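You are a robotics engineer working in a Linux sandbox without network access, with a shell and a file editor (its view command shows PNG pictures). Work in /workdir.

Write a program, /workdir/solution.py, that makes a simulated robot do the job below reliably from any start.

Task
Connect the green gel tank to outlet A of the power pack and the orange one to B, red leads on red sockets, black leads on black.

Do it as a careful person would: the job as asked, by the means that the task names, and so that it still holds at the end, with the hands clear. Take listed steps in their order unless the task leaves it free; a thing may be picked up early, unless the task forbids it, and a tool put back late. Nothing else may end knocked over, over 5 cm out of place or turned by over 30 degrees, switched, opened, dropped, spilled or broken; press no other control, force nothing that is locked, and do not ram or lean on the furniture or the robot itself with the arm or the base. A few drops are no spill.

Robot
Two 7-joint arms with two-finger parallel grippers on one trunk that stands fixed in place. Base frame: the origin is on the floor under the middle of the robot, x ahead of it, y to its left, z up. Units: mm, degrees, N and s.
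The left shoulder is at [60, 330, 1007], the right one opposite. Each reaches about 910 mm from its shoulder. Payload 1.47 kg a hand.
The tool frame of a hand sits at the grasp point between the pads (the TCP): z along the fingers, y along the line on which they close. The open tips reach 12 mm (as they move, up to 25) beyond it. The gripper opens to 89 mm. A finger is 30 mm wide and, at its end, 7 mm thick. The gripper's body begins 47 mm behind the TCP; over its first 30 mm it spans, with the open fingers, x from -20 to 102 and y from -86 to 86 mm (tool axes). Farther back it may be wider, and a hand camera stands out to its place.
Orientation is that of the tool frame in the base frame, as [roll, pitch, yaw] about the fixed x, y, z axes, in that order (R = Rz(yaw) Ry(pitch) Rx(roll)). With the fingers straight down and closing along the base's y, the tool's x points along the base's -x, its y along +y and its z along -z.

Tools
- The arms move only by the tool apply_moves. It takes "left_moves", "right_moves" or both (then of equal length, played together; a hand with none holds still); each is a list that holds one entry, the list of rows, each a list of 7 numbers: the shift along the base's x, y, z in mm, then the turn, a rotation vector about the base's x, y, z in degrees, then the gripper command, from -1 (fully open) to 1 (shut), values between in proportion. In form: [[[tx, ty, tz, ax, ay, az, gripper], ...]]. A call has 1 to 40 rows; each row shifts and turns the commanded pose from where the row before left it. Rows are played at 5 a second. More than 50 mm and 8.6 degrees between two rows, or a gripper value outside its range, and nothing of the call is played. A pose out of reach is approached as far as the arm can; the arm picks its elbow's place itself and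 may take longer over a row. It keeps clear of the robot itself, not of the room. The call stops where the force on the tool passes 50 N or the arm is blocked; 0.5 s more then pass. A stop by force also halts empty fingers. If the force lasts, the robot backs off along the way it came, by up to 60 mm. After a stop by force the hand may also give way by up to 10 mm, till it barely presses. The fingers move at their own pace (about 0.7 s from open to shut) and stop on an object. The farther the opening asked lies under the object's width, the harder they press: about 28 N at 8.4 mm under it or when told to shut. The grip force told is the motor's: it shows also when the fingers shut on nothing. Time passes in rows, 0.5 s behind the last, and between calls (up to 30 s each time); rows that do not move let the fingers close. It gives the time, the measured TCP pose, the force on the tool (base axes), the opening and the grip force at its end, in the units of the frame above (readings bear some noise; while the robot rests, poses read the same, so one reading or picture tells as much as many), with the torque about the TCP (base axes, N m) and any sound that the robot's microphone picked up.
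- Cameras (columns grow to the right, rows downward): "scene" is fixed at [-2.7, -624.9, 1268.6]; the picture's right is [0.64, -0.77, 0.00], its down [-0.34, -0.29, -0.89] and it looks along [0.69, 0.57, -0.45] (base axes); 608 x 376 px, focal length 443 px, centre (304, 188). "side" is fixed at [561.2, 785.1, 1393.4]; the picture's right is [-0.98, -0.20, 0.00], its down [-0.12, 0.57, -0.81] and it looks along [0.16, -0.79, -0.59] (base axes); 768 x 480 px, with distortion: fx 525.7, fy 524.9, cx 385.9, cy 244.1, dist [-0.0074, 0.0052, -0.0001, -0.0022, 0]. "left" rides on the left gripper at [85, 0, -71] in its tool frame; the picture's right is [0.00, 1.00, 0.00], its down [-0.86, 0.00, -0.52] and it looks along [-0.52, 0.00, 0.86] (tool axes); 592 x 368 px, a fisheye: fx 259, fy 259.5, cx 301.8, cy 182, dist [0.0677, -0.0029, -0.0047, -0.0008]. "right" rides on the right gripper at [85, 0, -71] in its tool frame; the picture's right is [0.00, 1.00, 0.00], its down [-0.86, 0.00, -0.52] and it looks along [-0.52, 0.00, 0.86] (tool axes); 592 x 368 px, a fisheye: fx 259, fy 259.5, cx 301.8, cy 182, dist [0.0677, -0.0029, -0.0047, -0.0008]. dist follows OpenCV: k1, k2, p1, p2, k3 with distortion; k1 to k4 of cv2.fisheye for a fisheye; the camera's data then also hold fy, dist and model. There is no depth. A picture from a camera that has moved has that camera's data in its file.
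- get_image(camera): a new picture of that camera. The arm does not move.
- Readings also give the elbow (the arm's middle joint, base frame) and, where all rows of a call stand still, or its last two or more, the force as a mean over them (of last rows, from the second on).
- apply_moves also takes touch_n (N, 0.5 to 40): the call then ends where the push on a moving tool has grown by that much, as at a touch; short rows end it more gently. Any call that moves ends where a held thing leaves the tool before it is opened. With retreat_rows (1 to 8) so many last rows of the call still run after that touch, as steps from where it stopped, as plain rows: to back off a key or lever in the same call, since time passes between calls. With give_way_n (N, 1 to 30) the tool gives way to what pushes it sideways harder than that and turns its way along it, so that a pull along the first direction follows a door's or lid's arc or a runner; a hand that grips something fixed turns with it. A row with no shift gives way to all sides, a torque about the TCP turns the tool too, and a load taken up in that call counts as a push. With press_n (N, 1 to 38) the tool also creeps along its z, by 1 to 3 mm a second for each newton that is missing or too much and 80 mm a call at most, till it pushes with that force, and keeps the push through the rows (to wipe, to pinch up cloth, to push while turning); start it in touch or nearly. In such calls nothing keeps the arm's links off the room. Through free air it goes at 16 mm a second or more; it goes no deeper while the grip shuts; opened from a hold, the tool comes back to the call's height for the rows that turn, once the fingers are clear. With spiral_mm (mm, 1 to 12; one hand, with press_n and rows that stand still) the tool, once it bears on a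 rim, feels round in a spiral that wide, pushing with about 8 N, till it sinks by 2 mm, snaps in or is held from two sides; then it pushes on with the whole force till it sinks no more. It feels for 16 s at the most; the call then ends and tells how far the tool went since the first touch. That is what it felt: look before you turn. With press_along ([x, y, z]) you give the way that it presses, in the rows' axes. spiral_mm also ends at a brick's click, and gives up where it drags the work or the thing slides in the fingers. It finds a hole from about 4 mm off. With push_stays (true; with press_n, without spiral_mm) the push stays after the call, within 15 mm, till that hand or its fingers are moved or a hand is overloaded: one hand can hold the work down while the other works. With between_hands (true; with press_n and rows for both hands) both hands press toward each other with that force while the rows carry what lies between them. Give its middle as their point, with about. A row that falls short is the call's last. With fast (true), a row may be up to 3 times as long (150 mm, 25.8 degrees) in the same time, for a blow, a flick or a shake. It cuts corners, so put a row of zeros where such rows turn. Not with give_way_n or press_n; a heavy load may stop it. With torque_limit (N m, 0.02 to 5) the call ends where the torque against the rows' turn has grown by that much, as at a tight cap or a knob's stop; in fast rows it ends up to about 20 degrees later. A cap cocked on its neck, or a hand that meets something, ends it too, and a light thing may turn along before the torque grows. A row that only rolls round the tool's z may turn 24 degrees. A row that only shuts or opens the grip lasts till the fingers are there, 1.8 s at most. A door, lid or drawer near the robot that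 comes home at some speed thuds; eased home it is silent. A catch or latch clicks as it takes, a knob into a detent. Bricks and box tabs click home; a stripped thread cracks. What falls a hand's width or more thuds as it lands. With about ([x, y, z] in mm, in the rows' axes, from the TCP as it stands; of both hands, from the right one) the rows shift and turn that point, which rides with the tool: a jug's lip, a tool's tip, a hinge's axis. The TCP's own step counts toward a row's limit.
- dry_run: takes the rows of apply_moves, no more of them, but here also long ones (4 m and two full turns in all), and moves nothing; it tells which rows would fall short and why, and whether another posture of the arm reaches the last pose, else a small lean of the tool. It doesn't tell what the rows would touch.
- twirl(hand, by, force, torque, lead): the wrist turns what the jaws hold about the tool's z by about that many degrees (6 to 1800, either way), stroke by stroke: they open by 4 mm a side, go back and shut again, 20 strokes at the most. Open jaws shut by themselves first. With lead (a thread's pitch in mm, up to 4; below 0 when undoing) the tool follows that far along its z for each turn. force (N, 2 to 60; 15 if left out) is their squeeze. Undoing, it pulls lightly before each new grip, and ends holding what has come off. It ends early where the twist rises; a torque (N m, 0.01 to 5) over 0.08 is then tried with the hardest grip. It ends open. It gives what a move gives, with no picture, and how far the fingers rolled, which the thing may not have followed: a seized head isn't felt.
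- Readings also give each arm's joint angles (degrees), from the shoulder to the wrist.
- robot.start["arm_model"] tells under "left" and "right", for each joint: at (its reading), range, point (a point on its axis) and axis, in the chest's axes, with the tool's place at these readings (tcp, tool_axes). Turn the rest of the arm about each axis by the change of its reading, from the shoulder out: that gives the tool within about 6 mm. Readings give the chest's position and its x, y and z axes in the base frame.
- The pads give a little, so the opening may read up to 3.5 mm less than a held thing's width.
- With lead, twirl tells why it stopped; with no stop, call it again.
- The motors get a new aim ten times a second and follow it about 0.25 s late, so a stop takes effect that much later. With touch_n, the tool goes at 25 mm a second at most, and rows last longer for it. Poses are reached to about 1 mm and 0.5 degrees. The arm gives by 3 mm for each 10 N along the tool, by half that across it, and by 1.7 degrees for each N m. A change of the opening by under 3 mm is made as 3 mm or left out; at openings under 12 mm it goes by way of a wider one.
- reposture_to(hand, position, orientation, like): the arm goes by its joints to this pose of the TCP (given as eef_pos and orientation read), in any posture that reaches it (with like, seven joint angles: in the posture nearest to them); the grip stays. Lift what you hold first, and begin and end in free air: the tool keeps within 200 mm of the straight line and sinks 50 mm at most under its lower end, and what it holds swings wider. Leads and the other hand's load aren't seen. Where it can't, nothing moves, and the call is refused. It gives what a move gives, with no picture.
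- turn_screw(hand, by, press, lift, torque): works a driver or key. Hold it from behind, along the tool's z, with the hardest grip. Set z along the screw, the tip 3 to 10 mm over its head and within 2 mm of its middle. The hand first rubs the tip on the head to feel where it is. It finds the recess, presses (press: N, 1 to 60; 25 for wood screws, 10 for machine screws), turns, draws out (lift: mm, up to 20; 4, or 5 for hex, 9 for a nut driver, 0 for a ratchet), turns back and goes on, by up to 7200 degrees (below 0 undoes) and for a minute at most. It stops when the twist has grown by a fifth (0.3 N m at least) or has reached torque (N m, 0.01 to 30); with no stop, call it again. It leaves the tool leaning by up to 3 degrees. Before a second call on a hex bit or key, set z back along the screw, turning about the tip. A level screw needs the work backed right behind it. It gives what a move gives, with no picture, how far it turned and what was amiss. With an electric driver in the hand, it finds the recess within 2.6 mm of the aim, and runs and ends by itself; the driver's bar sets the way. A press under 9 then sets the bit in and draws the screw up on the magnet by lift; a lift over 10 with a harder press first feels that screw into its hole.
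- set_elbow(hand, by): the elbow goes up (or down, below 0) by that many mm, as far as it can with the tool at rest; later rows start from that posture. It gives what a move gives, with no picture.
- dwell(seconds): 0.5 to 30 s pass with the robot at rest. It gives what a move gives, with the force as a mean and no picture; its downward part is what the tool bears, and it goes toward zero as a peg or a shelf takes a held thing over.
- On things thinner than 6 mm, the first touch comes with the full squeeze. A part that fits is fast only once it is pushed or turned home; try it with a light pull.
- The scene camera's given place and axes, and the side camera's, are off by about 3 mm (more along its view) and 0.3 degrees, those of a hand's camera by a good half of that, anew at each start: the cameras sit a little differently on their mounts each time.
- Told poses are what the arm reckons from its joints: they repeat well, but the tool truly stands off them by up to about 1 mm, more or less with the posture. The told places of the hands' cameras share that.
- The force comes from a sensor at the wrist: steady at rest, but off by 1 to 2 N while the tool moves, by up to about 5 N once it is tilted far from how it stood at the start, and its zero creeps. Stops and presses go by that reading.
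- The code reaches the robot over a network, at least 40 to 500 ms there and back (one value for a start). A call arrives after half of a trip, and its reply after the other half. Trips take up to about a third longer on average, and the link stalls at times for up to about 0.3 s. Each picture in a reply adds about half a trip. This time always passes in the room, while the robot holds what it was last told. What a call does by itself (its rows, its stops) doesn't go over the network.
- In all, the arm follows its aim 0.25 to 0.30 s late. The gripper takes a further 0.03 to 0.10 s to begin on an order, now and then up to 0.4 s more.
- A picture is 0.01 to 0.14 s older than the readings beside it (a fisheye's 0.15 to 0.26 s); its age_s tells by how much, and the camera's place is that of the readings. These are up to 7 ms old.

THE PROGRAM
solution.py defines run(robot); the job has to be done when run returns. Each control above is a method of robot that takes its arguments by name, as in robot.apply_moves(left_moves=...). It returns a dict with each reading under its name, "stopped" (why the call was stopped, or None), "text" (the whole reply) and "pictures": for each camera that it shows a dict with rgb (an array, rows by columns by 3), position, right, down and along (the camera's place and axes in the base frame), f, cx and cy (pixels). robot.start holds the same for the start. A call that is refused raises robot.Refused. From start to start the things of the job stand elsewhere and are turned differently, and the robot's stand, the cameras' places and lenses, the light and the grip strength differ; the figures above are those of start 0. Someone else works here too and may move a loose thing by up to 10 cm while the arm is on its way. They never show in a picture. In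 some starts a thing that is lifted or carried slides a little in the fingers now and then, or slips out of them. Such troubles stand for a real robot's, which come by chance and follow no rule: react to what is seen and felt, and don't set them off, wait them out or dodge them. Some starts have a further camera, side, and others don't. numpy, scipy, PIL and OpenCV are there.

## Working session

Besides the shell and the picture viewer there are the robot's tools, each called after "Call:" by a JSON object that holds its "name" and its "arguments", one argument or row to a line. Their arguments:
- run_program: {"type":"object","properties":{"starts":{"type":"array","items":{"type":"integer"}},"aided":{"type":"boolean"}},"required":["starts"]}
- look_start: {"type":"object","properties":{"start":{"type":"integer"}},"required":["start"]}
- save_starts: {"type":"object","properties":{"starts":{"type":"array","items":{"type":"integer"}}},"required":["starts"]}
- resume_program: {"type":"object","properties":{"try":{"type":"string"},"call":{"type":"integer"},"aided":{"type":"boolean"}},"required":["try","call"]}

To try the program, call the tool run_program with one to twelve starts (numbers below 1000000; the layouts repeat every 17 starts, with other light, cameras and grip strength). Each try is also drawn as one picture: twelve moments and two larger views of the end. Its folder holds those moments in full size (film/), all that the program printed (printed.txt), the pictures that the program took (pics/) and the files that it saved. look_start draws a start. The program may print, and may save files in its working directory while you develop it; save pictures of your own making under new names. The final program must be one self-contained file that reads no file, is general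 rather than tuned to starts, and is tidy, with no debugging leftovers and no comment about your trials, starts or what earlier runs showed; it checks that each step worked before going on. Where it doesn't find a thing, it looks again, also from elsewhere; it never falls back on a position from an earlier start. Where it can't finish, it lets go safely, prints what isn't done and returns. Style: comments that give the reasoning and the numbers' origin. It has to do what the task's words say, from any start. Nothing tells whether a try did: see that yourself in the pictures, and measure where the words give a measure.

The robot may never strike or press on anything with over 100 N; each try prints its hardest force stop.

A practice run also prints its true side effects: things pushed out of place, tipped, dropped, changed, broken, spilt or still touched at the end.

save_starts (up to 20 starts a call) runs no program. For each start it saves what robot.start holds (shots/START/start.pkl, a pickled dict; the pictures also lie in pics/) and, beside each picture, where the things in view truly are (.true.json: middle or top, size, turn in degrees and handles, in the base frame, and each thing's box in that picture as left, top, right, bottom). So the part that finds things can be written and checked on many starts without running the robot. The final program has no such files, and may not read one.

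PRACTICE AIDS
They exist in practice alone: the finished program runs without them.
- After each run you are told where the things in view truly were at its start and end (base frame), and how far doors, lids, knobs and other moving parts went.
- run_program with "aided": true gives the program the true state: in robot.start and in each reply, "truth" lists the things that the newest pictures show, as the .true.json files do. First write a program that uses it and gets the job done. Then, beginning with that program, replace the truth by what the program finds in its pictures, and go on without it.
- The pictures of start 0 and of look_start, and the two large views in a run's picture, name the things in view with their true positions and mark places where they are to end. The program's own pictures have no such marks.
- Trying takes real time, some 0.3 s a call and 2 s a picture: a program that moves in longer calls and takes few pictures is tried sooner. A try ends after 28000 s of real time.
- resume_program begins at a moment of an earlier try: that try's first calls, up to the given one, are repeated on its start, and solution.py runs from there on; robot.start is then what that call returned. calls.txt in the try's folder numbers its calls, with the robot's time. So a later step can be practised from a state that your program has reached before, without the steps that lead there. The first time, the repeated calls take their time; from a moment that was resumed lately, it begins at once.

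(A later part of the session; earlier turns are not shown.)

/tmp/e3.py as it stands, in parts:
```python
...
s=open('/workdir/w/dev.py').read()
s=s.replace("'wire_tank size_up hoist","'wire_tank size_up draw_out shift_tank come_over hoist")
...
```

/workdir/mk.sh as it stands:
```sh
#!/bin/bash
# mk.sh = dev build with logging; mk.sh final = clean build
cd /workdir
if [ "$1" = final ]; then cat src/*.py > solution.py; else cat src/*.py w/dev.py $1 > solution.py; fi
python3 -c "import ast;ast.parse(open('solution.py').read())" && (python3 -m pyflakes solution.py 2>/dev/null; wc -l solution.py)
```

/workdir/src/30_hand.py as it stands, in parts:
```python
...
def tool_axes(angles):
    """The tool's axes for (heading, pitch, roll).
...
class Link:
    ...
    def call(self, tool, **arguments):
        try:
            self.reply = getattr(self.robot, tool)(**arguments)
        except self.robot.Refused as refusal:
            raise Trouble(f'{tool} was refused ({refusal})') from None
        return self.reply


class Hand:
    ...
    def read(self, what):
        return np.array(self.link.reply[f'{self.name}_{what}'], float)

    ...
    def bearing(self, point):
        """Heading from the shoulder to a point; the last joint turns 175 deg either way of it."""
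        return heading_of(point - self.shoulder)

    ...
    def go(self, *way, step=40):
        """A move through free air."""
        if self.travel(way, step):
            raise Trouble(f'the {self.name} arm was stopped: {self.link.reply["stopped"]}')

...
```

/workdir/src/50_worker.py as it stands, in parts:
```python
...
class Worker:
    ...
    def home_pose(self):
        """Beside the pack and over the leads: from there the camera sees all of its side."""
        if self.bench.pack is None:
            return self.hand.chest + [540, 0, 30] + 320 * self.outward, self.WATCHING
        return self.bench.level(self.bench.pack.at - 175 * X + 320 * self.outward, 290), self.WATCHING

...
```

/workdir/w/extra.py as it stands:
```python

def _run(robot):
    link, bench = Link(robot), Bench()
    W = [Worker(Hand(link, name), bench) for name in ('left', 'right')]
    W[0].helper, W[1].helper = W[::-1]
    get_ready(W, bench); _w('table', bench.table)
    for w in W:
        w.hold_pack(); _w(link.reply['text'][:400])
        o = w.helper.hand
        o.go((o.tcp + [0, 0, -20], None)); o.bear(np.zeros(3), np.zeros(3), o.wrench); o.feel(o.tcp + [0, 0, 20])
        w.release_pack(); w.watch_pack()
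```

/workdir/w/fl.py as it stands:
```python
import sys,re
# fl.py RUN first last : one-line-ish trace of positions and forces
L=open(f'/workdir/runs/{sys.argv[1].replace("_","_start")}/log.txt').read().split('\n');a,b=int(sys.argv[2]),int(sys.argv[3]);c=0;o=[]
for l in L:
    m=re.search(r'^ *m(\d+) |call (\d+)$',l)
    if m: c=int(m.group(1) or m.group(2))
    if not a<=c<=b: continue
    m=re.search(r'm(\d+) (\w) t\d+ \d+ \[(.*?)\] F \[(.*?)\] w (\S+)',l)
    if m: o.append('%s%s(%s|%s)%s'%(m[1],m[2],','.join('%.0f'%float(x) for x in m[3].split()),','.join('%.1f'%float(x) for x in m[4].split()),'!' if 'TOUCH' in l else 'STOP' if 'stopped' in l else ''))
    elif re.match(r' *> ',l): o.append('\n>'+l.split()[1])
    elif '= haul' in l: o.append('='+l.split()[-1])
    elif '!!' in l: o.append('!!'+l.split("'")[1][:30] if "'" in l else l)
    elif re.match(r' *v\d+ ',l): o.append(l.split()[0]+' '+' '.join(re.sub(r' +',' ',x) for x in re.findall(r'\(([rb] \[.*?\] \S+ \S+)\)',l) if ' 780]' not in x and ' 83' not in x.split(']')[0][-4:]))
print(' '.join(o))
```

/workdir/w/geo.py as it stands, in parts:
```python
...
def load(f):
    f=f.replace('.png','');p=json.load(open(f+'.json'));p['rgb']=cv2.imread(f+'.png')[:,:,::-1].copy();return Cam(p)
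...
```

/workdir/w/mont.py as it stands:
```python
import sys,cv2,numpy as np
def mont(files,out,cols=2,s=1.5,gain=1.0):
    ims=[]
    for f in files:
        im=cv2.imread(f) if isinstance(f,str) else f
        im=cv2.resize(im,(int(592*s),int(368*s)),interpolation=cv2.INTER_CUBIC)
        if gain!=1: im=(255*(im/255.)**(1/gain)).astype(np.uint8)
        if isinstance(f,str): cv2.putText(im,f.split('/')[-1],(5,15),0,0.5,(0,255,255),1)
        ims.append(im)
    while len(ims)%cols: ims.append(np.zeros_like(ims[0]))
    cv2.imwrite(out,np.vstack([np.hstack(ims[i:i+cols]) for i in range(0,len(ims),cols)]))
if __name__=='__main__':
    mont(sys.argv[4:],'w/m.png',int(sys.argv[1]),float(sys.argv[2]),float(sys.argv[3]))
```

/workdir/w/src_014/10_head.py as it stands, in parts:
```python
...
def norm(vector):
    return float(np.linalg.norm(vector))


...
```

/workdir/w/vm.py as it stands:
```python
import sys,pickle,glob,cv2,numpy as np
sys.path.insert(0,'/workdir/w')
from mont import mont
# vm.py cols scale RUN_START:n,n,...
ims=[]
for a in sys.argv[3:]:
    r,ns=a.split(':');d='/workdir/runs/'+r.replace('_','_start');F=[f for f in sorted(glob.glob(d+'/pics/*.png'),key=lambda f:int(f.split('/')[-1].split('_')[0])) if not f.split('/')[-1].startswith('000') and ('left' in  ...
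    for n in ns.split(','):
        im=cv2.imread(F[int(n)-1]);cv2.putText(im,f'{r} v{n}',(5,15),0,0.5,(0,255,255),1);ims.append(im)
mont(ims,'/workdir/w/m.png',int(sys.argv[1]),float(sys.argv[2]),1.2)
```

```bash
cd /workdir && python3 w/vm.py 2 1.5 015_34015:12,16,17,23 && ls runs/015_start34015/film
```

```text
00_0s.png
01_27s.png
02_53s.png
03_75s.png
04_93s.png
05_115s.png
06_138s.png
07_164s.png
08_192s.png
09_226s.png
10_269s.png
11_307s.png
```

View /workdir/w/m.png

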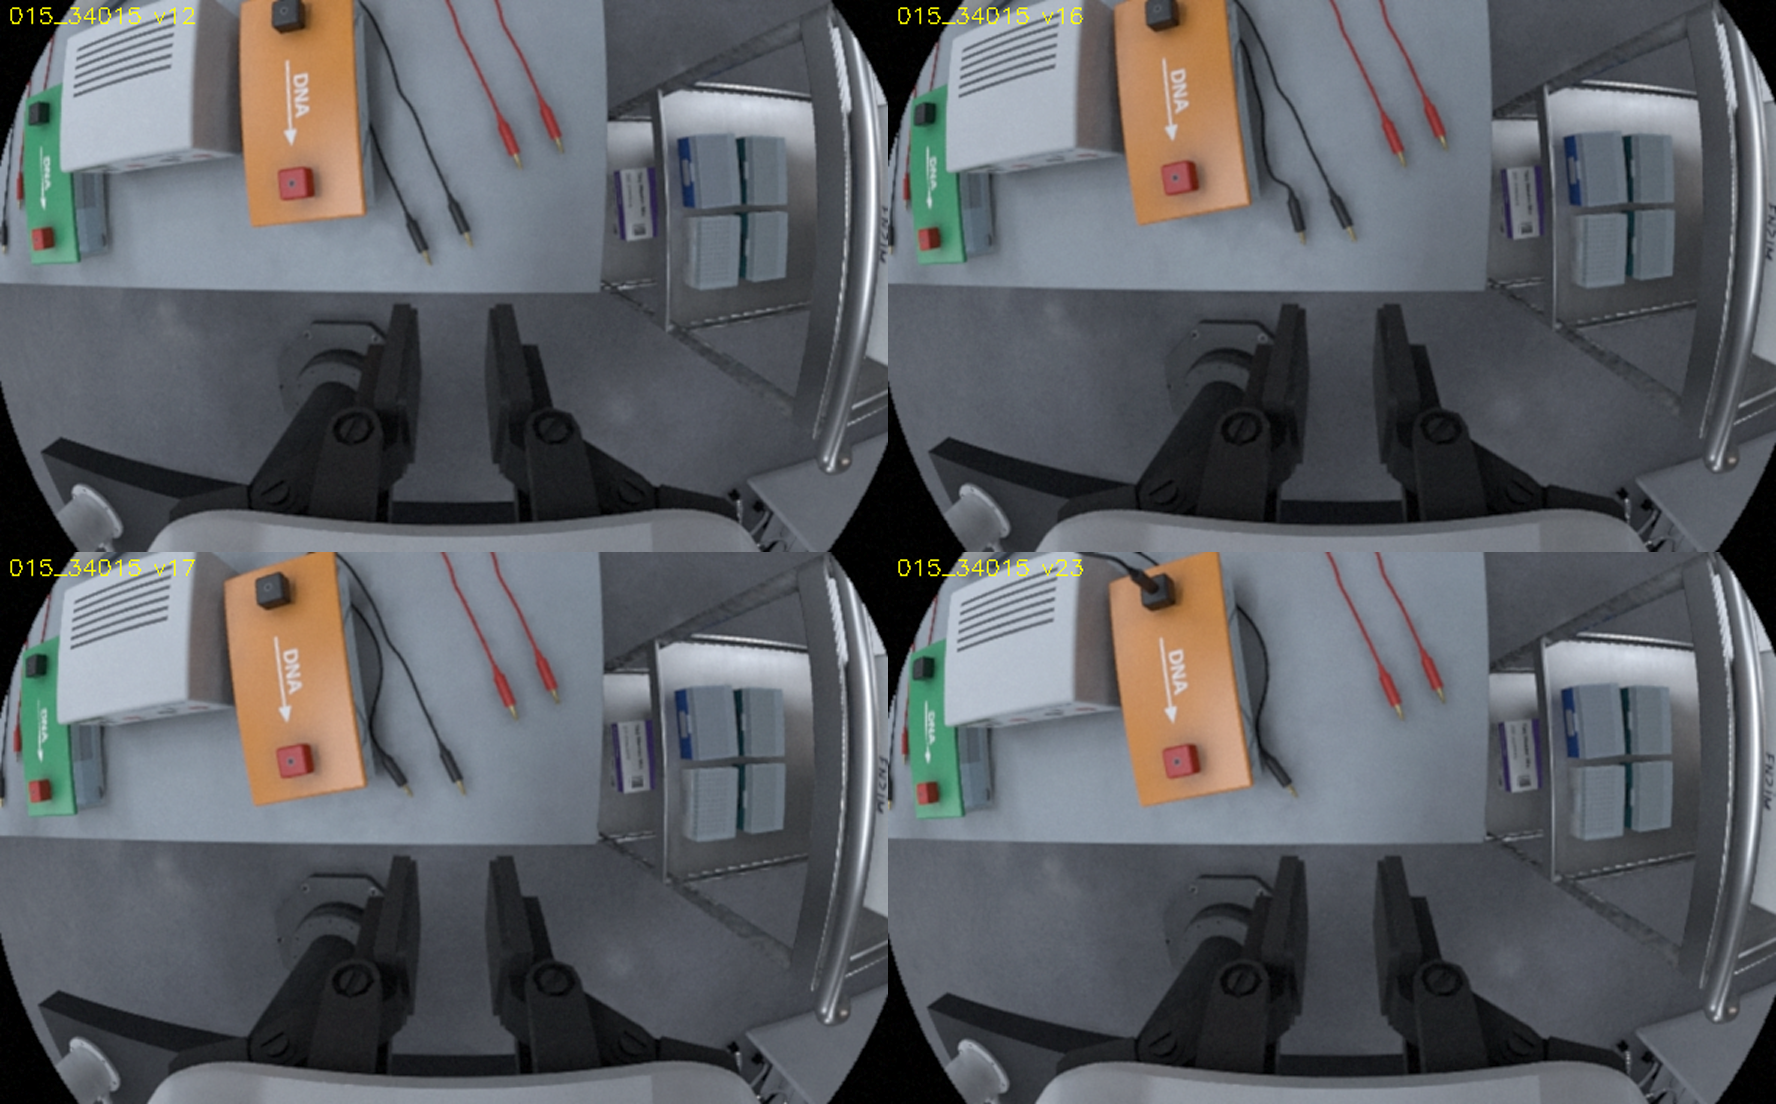

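```bash
cd /workdir
cat > w/hs.py <<'E'
import sys,re,glob,numpy as np
rows=[]
for f in sorted(glob.glob('/workdir/runs/01[45]_*/log.txt')):
    L=open(f).read().split('\n'); ms=[]; step=''
    for l in L:
        m=re.search(r'm(\d+) (\w) t\d+ (\d+) \[(.*?)\] F \[(.*?)\] w (\S+).*J \[(.*?)\]',l)
        if m: ms.append((int(m[1]),m[2],np.array(m[4].split(),float),np.array(m[5].split(),float),'TOUCH' in l,np.array(m[7].split(),float)))
        elif re.match(r' *> ',l): step=l.split()[1]; ms=ms[-1:]
        elif '= haul' in l:
            res=l.split()[-1]
            for i in range(1,len(ms)-1):
                if ms[i][4] and abs(np.linalg.norm(ms[i+1][2]-ms[i][2])-12)<2.5:
                    last=(i==len(ms)-2 and res=='False')
                    rows.append((f.split('/')[3],step,ms[i][0],np.linalg.norm(ms[i][3]-ms[i-1][3]),np.linalg.norm(ms[i+1][3]-ms[i][3]),last,ms[i][3],ms[i][5][5]))
            ms=ms[-1:]
print(len(rows))
for r in rows:
    if r[5]: print(r[0][4:],r[1],r[2],'pull %.1f ease %.1f'%r[3:5],r[6],'J6',r[7])
a=np.array([r[3:5] for r in rows if not r[5]]); print('passed: pull pct',np.percentile(a[:,0],[50,75,90,97,100]),'ease',np.percentile(a[:,1],[50,75,90,100]))
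E
python3 w/hs.py
```

```text
71
start34015 hoist 86 pull 1.0 ease 1.2 [-1.  -3.3 -2.4] J6 7.0
start34015 hoist 246 pull 1.6 ease 2.1 [-0.2  0.2 -1.5] J6 39.0
start34015 hoist 251 pull 0.5 ease 2.5 [-1.7  0.7 -2.8] J6 17.0
start34015 lay_out 255 pull 1.7 ease 1.9 [ 0.   0.5 -1.6] J6 24.0
start34015 hoist 275 pull 1.2 ease 1.1 [-0.5  0.9 -0.9] J6 6.0
start34015 hoist 279 pull 1.1 ease 1.2 [-1.6  0.2 -1. ] J6 13.0
start34015 lay_out 283 pull 0.9 ease 0.9 [-0.1  0.  -0.8] J6 30.0
start592226 hoist 40 pull 1.3 ease 2.5 [ 0.3 -0.4 -1.8] J6 43.0
start728140 hoist 35 pull 1.5 ease 1.7 [ 0.5 -1.  -1.5] J6 46.0
start728140 hoist 38 pull 1.8 ease 2.0 [-0.3 -0.7 -1.7] J6 33.0
start728140 lay_out 41 pull 1.8 ease 1.8 [-0.3 -0.6 -1.6] J6 33.0
start728140 hoist 112 pull 1.0 ease 1.4 [-1.  -0.6 -1.2] J6 21.0
start728140 hoist 128 pull 1.3 ease 1.1 [-0.8  0.4 -1.3] J6 32.0
start728140 hoist 335 pull 1.2 ease 1.5 [-1.1 -0.5 -1. ] J6 23.0
start828123 hoist 246 pull 0.7 ease 2.0 [-1.4  0.  -2.1] J6 4.0
start828123 hoist 249 pull 0.7 ease 1.1 [-0.5  0.4 -2. ] J6 11.0
start887629 hoist 37 pull 2.1 ease 1.8 [ 0.1 -0.5 -1.5] J6 37.0
start887629 hoist 40 pull 2.4 ease 2.8 [-0.4  0.1 -2.4] J6 26.0
start887629 lay_out 43 pull 1.7 ease 1.6 [-0.3  0.4 -1.7] J6 27.0
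start887629 hoist 66 pull 2.1 ease 1.7 [-0.7 -0.5 -1.7] J6 31.0
start887629 hoist 69 pull 1.5 ease 1.8 [-0.6 -0.4 -1.6] J6 27.0
start887629 lay_out 72 pull 1.9 ease 1.9 [-0.7 -0.3 -1.8] J6 26.0
start887629 hoist 285 pull 0.6 ease 2.6 [ 0.8  0.1 -2.1] J6 55.0
start887629 hoist 288 pull 1.9 ease 2.0 [-0.2  0.1 -1.8] J6 42.0
start887629 lay_out 291 pull 2.0 ease 2.2 [-0.2  0.  -1.8] J6 41.0
start887629 lay_out 352 pull 1.2 ease 1.3 [ 0.5  0.  -1.7] J6 90.0
start937957 hoist 258 pull 0.8 ease 2.9 [ 0.8  0.6 -3.4] J6 46.0
start939243 hoist 76 pull 0.9 ease 1.2 [-0.4 -1.3 -1.2] J6 7.0
start887629 hoist 256 pull 1.0 ease 1.1 [ 0.5 -0.2 -0.6] J6 5.0
start887629 hoist 266 pull 1.0 ease 1.3 [-0.1 -1.1 -1. ] J6 20.0
passed: pull pct [1.27279221 2.41039416 2.60192237 2.7        3.52987252] ease [0.41231056 0.6164414  0.76157731 0.81240384]
```

```bash
cd /workdir && cat > w/j6.py <<'E'
import sys,re,glob,numpy as np,collections
D=collections.defaultdict(list)
for f in sorted(sum((glob.glob(f'/workdir/runs/{p}_*/log.txt') for p in sys.argv[1:]),[])):
    stack=[]
    for l in open(f):
        ind=len(l)-len(l.lstrip())
        if re.match(r' *> ',l): stack=[s for s in stack if s[0]<ind]+[(ind,l.split()[1])]
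        m=re.search(r'm(\d+) (\w) t\d+ (\d+) \[(.*?)\] F \[(.*?)\] w (\S+).*J \[(.*?)\]',l)
        if m:
            st=[s for s in stack if s[0]<ind]; D[st[-1][1] if st else '-'].append(np.array(m[7].split(),float))
for k,v in D.items():
    v=np.array(v); print('%-14s n=%4d J6 min %4d p2 %4d p10 %4d | |J5| max %4d p98 %4d | |J3| max %4d p98 %4d| |J7| max %d'%(k,len(v),v[:,5].min(),*np.percentile(v[:,5],[2,10]),abs(v[:,4]).max(),np.percentile(abs(v[:,4]),98),abs(v[:,2]).max(),np.percentile(abs(v[:,2]),98),abs(v[:,6]).max()))
E
python3 w/j6.py 014 015; for r in 887629 728140 592226 937957; do python3 w/fl.py 015_$r 0 999 | grep draw_out | python3 -c "
import sys,re,numpy as np
for l in sys.stdin:
    F=[np.array(x.split(','),float) for x in re.findall(r'\|([-\d.,]+)\)',l)]
    print($r,' '.join('%.1f'%np.linalg.norm(f) for f in F))"; done; cat w/kin.py | head -40; cat w/res.py
```

```text
-              n= 173 J6 min  -94 p2   22 p10   22 | |J5| max   96 p98   30 | |J3| max   89 p98   51| |J7| max 175
feel_height    n=  51 J6 min   46 p2   46 p10   46 | |J5| max    8 p98    8 | |J3| max   19 p98   18| |J7| max 26
close_look     n= 271 J6 min   39 p2   40 p10   45 | |J5| max   34 p98   17 | |J3| max   48 p98   29| |J7| max 172
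straddle       n= 514 J6 min   16 p2   28 p10   37 | |J5| max   37 p98   27 | |J3| max   47 p98   27| |J7| max 145
grasp          n= 307 J6 min   16 p2   28 p10   36 | |J5| max   37 p98   36 | |J3| max   44 p98   30| |J7| max 144
carry_to_tank  n= 254 J6 min    6 p2   16 p10   37 | |J5| max  121 p98  114 | |J3| max   86 p98   79| |J7| max 172
approach       n= 334 J6 min    6 p2   16 p10   36 | |J5| max  123 p98  118 | |J3| max  116 p98   90| |J7| max 175
enter          n= 711 J6 min    6 p2   17 p10   38 | |J5| max  126 p98  120 | |J3| max  110 p98   82| |J7| max 175
push_home      n= 986 J6 min    8 p2   17 p10   38 | |J5| max  125 p98  120 | |J3| max  110 p98   82| |J7| max 176
connect        n= 104 J6 min    9 p2   17 p10   39 | |J5| max  125 p98  119 | |J3| max  110 p98   80| |J7| max 176
withdraw       n= 312 J6 min   10 p2   24 p10   46 | |J5| max  121 p98  112 | |J3| max  147 p98   97| |J7| max 175
carry_to_pack  n= 322 J6 min  -94 p2   -2 p10    0 | |J5| max  156 p98   50 | |J3| max  135 p98   93| |J7| max 175
hoist          n= 210 J6 min  -52 p2  -10 p10    2 | |J5| max  125 p98   30 | |J3| max  176 p98  144| |J7| max 130
hold_pack      n= 250 J6 min   15 p2   17 p10   18 | |J5| max   46 p98   45 | |J3| max   32 p98   32| |J7| max 78
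release_pack   n= 150 J6 min   16 p2   17 p10   18 | |J5| max   45 p98   44 | |J3| max   39 p98   32| |J7| max 77
lay_out        n=  68 J6 min  -94 p2  -94 p10  -85 | |J5| max  156 p98  146 | |J3| max   92 p98   90| |J7| max 175
let_go         n= 111 J6 min  -90 p2  -87 p10   40 | |J5| max  123 p98  106 | |J3| max  116 p98   76| |J7| max 172
recover        n=  45 J6 min  -94 p2  -92 p10   46 | |J5| max  111 p98  103 | |J3| max   89 p98   82| |J7| max 163
spot_plug      n=  47 J6 min  -94 p2  -93 p10   47 | |J5| max  109 p98  100 | |J3| max   88 p98   83| |J7| max 163
size_up        n=   3 J6 min   46 p2   46 p10   46 | |J5| max    7 p98    6 | |J3| max   16 p98   15| |J7| max 8
draw_out       n= 235 J6 min   12 p2   15 p10   18 | |J5| max   17 p98   16 | |J3| max   16 p98   16| |J7| max 25
shift_tank     n=  10 J6 min    2 p2    2 p10    2 | |J5| max    4 p98    3 | |J3| max   12 p98   10| |J7| max 8
come_over      n=  28 J6 min   27 p2   27 p10   29 | |J5| max  118 p98  117 | |J3| max   70 p98   64| |J7| max 158
887629 0.5 0.5 0.6 0.6 0.6 0.6 0.7 0.7 0.9 1.0 1.1 1.9 0.7 0.5 0.8 0.4 0.6 0.5 0.5 0.6
887629 0.5 0.6 0.9 0.7 0.8 0.7 0.7 0.4 0.7 0.5 0.5 0.6 0.7 0.7 0.6 0.2 0.5 0.7 0.4 0.6 0.4
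887629 0.6 0.6 0.7 0.5 0.7 0.4 0.4 0.7 1.0 1.8 0.5 0.3 0.4 0.3 0.4 0.5 0.6 0.5 0.4 0.4
887629 0.6 0.6 0.4 0.5 0.5 0.5 0.6 0.7 0.9 0.6 0.6 0.6 0.4 0.7 0.6 0.5 0.4 0.5 0.4 0.5 0.3
728140 0.4 0.3 0.6 0.5 0.3 0.4 0.7 0.8 1.3 1.9 2.4 2.6 2.8 0.2 0.4 0.3 0.4 0.3 0.3 0.6
728140 0.2 0.4 0.3 0.3 0.3 0.3 0.4 0.4 0.1 0.4 0.3 0.5 0.6 0.2 0.5 0.3 0.5 0.5 0.3 0.4 0.2
592226 0.8 0.8 0.9 0.9 0.9 1.1 1.9 1.3 2.5 3.2 1.0 0.9 1.2 1.1 0.9 0.9 0.9 1.2 0.9 1.1
592226 0.9 0.9 0.9 1.1 0.9 1.1 1.0 1.1 0.7 1.0 1.1 1.2 1.2 1.0 1.3 1.3 1.2 1.1 1.3 1.2 2.0
937957 0.5 0.4 0.4 0.5 0.6 0.6 0.6 1.4 1.9 2.8 0.5 0.6 0.2 0.5 0.5 0.7 0.4 0.4 0.5 0.5
937957 0.4 0.5 0.1 0.5 0.4 0.5 0.5 0.5 0.5 0.5 0.4 0.7 0.6 0.8 0.4 0.3 0.5 0.4 0.7 0.6 0.7
import numpy as np,pickle
from scipy.spatial.transform import Rotation as Rot
def chain(m,q):
    R=np.eye(3);t=np.array([0,0,1007.]);P=[];A=[]
    for p,a,q0,qi in zip(m['point'],m['axis'],m['at'],q):
        p=np.array(p);a=np.array(a)/np.linalg.norm(a)
        P.append(R@p+t);A.append(R@a)
        Q=Rot.from_rotvec(a*(qi-q0),degrees=True).as_matrix()
        t=t+R@(p-Q@p);R=R@Q
    return np.array(P),np.array(A),R@np.array(m['tcp'])+t,R@np.array(m['tool_axes']).T
def jac(m,q):
    P,A,p,R=chain(m,q)
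    return np.vstack([np.cross(A,p-P).T/1000,A.T])
# res.py RUN_START CALL 'python using W (workers), bench' -> dev build that goes on from that call's saved state
import sys,pickle,subprocess
st=pickle.load(open('/workdir/runs/'+sys.argv[1].replace('_','_start')+'/states.pkl','rb'))[int(sys.argv[2])]
code='\n'.join('    '+l for l in sys.argv[3].split('\n'))
open('/workdir/w/extra.py','w').write(f"\ndef _run(robot):\n    _S['calls'] = {sys.argv[2]}\n    W, bench = _restore(robot, {st!r})\n{code}\n")
subprocess.run(['/workdir/mk.sh','w/extra.py'])
```

```bash
cd /workdir && ls runs/015_start887629/film; python3 w/vm.py 2 1.2 015_887629:31,32,35,36; cat w/mont.py | head -20
```

```text
00_0s.png
01_32s.png
02_62s.png
03_87s.png
04_120s.png
05_155s.png
06_195s.png
07_251s.png
08_318s.png
09_394s.png
10_486s.png
11_597s.png
import sys,cv2,numpy as np
def mont(files,out,cols=2,s=1.5,gain=1.0):
    ims=[]
    for f in files:
        im=cv2.imread(f) if isinstance(f,str) else f
        im=cv2.resize(im,(int(592*s),int(368*s)),interpolation=cv2.INTER_CUBIC)
        if gain!=1: im=(255*(im/255.)**(1/gain)).astype(np.uint8)
        if isinstance(f,str): cv2.putText(im,f.split('/')[-1],(5,15),0,0.5,(0,255,255),1)
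        ims.append(im)
    while len(ims)%cols: ims.append(np.zeros_like(ims[0]))
    cv2.imwrite(out,np.vstack([np.hstack(ims[i:i+cols]) for i in range(0,len(ims),cols)]))
if __name__=='__main__':
    mont(sys.argv[4:],'w/m.png',int(sys.argv[1]),float(sys.argv[2]),float(sys.argv[3]))
```

View /workdir/w/m.png

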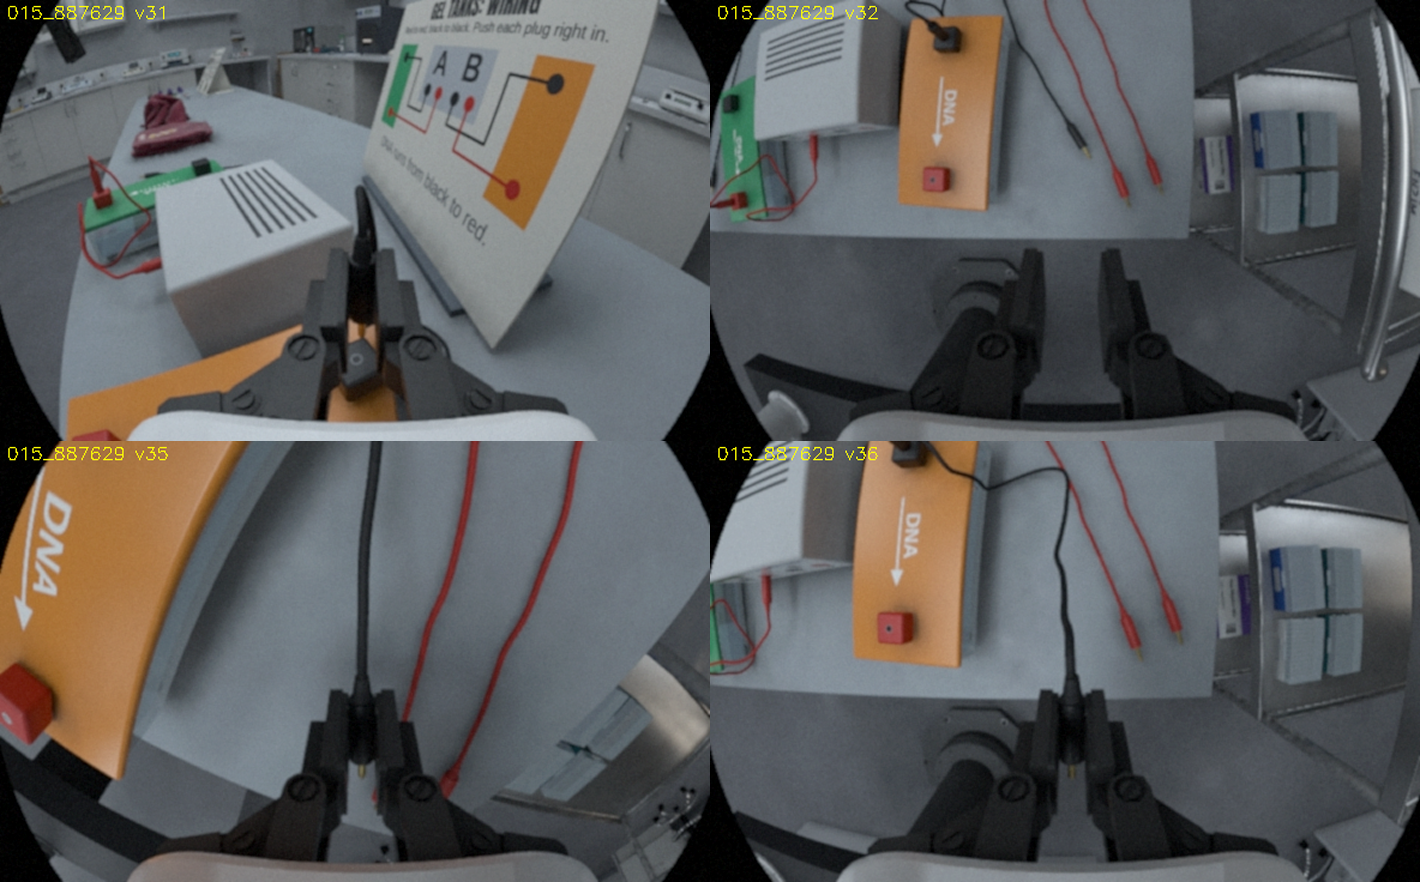

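```bash
cd /workdir && python3 -c "
import cv2
im=cv2.imread('runs/015_start887629/film/10_486s.png');print(im.shape)
cv2.imwrite('w/m.png',im)"
```

```text
(400, 640, 3)
```

View /workdir/w/m.png

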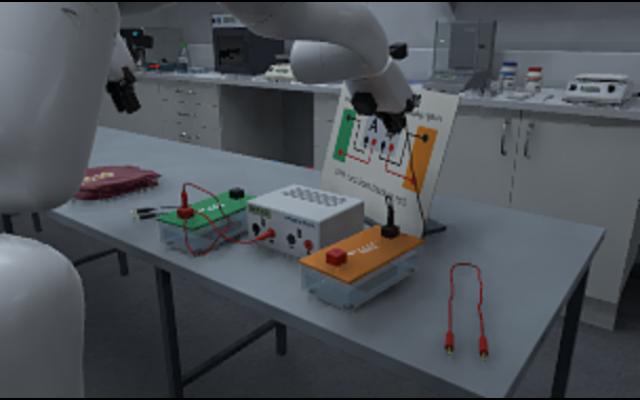

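```bash
cd /workdir && python3 - <<'E'
import pickle
print(sorted(pickle.load(open('runs/015_start887629/states.pkl','rb')))[-14:])
E
sed -n 272,282p runs/015_start887629/calls.txt | cut -c1-150
cat > /tmp/code.py <<'E'
w = W[1]; h = w.hand
r = h.link.call('apply_moves', right_moves=[[[0,0,0,0,0,0,1]]*5]); print(r['text'][:1500]); print([k for k in r])
home, ang = w.home_pose()
def rp(at, angles, j6=55, like=True):
    b = h.bearing(at)
    k = dict(like=[float(x) for x in [-h.side*b,5,0,110,0,j6,h.side*(angles[0]-b)]]) if like else {}
    try:
        h.link.call('reposture_to', hand=h.name, position=[*map(float, at)], orientation=[*map(float, Rotation.from_matrix(tool_axes(angles)).as_euler('xyz', degrees=True))], **k)
        print('OK', at, angles, h.read('joint angles'), h.tcp, h.link.reply['stopped']); h.angles = np.array(angles, float); return True
    except Trouble as t:
        print('no', at, angles, str(t)[24:70]); return False
for pitch in (20, 35, 50, 65, 80):
    if rp(home, (0, pitch, 0), 55 if pitch < 30 else 10): break
else:
    for pitch in (35, 50, 60):
        try: h.go((home, (0, pitch, 0)))
        except Trouble as t: print(t)
        print(pitch, h.read('joint angles'))
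        if rp(home, (0, pitch, 0), 10): break
h.go((home, ang)); print(h.read('joint angles'))
E
python3 w/res.py 015_887629 279 "$(cat /tmp/code.py)"
```

```text
[254, 258, 268, 274, 279, 282, 284, 289, 292, 294, 299, 302, 304, 309]
272 515.5 s apply_moves
273 519.5 s apply_moves
274 521.7 s apply_moves
275 522.5 s apply_moves
276 529.9 s apply_moves
277 532.2 s apply_moves
278 532.3 s get_image
279 540.6 s apply_moves
280 541.4 s apply_moves
281 542.3 s apply_moves
282 543.3 s apply_moves
1498 solution.py
```

Call:
{"name": "resume_program", "arguments": {
  "try": "015_start887629",
  "call": 279
}}

```text
start 887629: the program ran to its end; ended at 553 s after 13 calls; force stops 0; side effects: gel lead black b is still touched; picture: runs/016_start887629/film.png
truly, at the start (base frame, mm): red lead middle [719.0, 261.0, 742.0]; red banana plug middle [565.0, 272.0, 746.0], turned -102.0 degrees; red banana plug middle [575.0, 316.0, 746.0], turned -102.0 degrees; black lead middle [754.0, 325.0, 742.0]; black banana plug middle [606.0, 367.0, 746.0], turned -114.0 degrees; black banana plug middle [624.0, 408.0, 746.0], turned -114.0 degrees; black lead middle [766.0, -288.0, 743.0]; black banana plug middle [613.0, -307.0, 746.0], turned -74.0 degrees; black banana plug middle [625.0, -351.0, 746.0], turned -74.0 degrees; red lead middle [719.0, -368.0, 742.0]; red banana plug middle [569.0, -405.0, 746.0], turned -68.0 degrees; red banana plug middle [586.0, -447.0, 746.0], turned -68.0 degrees; electrophoresis tank middle [659.0, -206.0, 781.0], turned 175.0 degrees; electrophoresis tank middle [643.0, 170.0, 781.0], turned -175.0 degrees; gel power pack middle [725.0, -20.0, 787.0], turned -90.0 degrees
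truly, at the end (base frame, mm): red lead middle [574.0, 96.0, 802.0]; red banana plug middle [569.0, 163.0, 834.0], turned -137.0 degrees; red banana plug middle [636.0, 6.0, 780.0], turned 90.0 degrees; black lead middle [754.0, 325.0, 742.0]; black banana plug middle [606.0, 367.0, 746.0], turned -114.0 degrees; black banana plug middle [624.0, 408.0, 746.0], turned -114.0 degrees; black lead middle [672.0, -298.0, 868.0]; black banana plug middle [734.0, -212.0, 834.0], turned -56.0 degrees; black banana plug middle [550.0, -344.0, 1010.0], turned -93.0 degrees; red lead middle [719.0, -368.0, 742.0]; red banana plug middle [569.0, -405.0, 746.0], turned -68.0 degrees; red banana plug middle [586.0, -447.0, 746.0], turned -68.0 degrees; electrophoresis tank middle [644.0, 169.0, 780.0], turned -176.0 degrees; electrophoresis tank middle [659.0, -206.0, 780.0], turned 175.0 degrees; gel power pack middle [725.0, -20.0, 787.0], turned -90.0 degrees
truly, parts that move: tip box lid turns from 0 (shut) to 110 (open) degrees: -0 at the start, -0 to -0 on the way, -0 at the end
t: 542.2
left_eef_pos: [547.1, 297.2, 1028.7]
left_orientation: [-179.8, -20.1, 0.0]
left_wrist_force: [0.6, -0.3, 0.3]
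left_mean force: [0.62, -0.11, 0.41]
left_torque: [0.0, 0.1, 0.01]
left_gripper_width: 22.0
left_gripper_force: 0.0
left_joint angles: [6.7, -12.5, -2.1, 126.7, -3.1, 45.8, 6.3]
left_elbow: [48.0, 332.9, 1304.0]
right_eef_pos: [656.9, -343.5, 881.8]
right_orientation: [-179.9, -8.0, 0.1]
right_wrist_force: [0.0, -0.5, 0.1]
right_mean force: [-0.04, -0.54, 0.11]
right_torque: [0.07, 0.02, 0.0]
right_gripper_width: 11.6
right_gripper_force: 27.3
right_joint angles: [8.6, 74.3, -71.5, 26.8, -110.9, -88.3, 163.1]
right_elbow: [351.1, -336.1, 1070.1]
right joints allow a turn about the tool's z of: [10.0, -340.0]
chest position: [0.0, 0.1, 1006.8]
chest axes: [[1.0, 0.0, 0.0], [0.0, 1.0, 0.0], [0.0, 0.0, 1.0]]
['stopped', 'text', 't', 'left_eef_pos', 'left_orientation', 'left_wrist_force', 'left_mean force', 'left_torque', 'left_gripper_width', 'left_gripper_force', 'left_joint angles', 'left_elbow', 'right_eef_pos', 'right_orientation', 'right_wrist_force', 'right_mean force', 'right_torque', 'right_gripper_width', 'right_gripper_force', 'right_joint angles', 'right_elbow', "right joints allow a turn about the tool's z of", 'chest position', 'chest axes', 'pictures']
no [ 547.5 -344.  1029.7] (0, 20, 0)  (it found no way there; nothing moved)
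no [ 547.5 -344.  1029.7] (0, 35, 0)  (it found no way there; nothing moved)
no [ 547.5 -344.  1029.7] (0, 50, 0)  (it found no way there; nothing moved)
no [ 547.5 -344.  1029.7] (0, 65, 0)  (it found no way there; nothing moved)
no [ 547.5 -344.  1029.7] (0, 80, 0)  (it found no way there; nothing moved)
35 [  75.9   22.2  -99.7  109.8 -133.7  -46.8  137.3]
no [ 547.5 -344.  1029.7] (0, 35, 0)  (it found no way there; nothing moved)
50 [ 117.9   16.8 -138.5  130.4 -114.5  -26.1  111.3]
no [ 547.5 -344.  1029.7] (0, 50, 0)  (it found no way there; nothing moved)
60 [ 122.8   21.6 -142.8  152.   -58.   -30.2   54.8]
OK [ 547.5 -344.  1029.7] (0, 60, 0) [ 42.6 -21.4 -30.7 154.9  44.9 -24.7 -44.9] [ 547.  -344.  1029.5] None
[-47.6 -16.8  41.9 125.7  17.4  48.2 -14.8]
```

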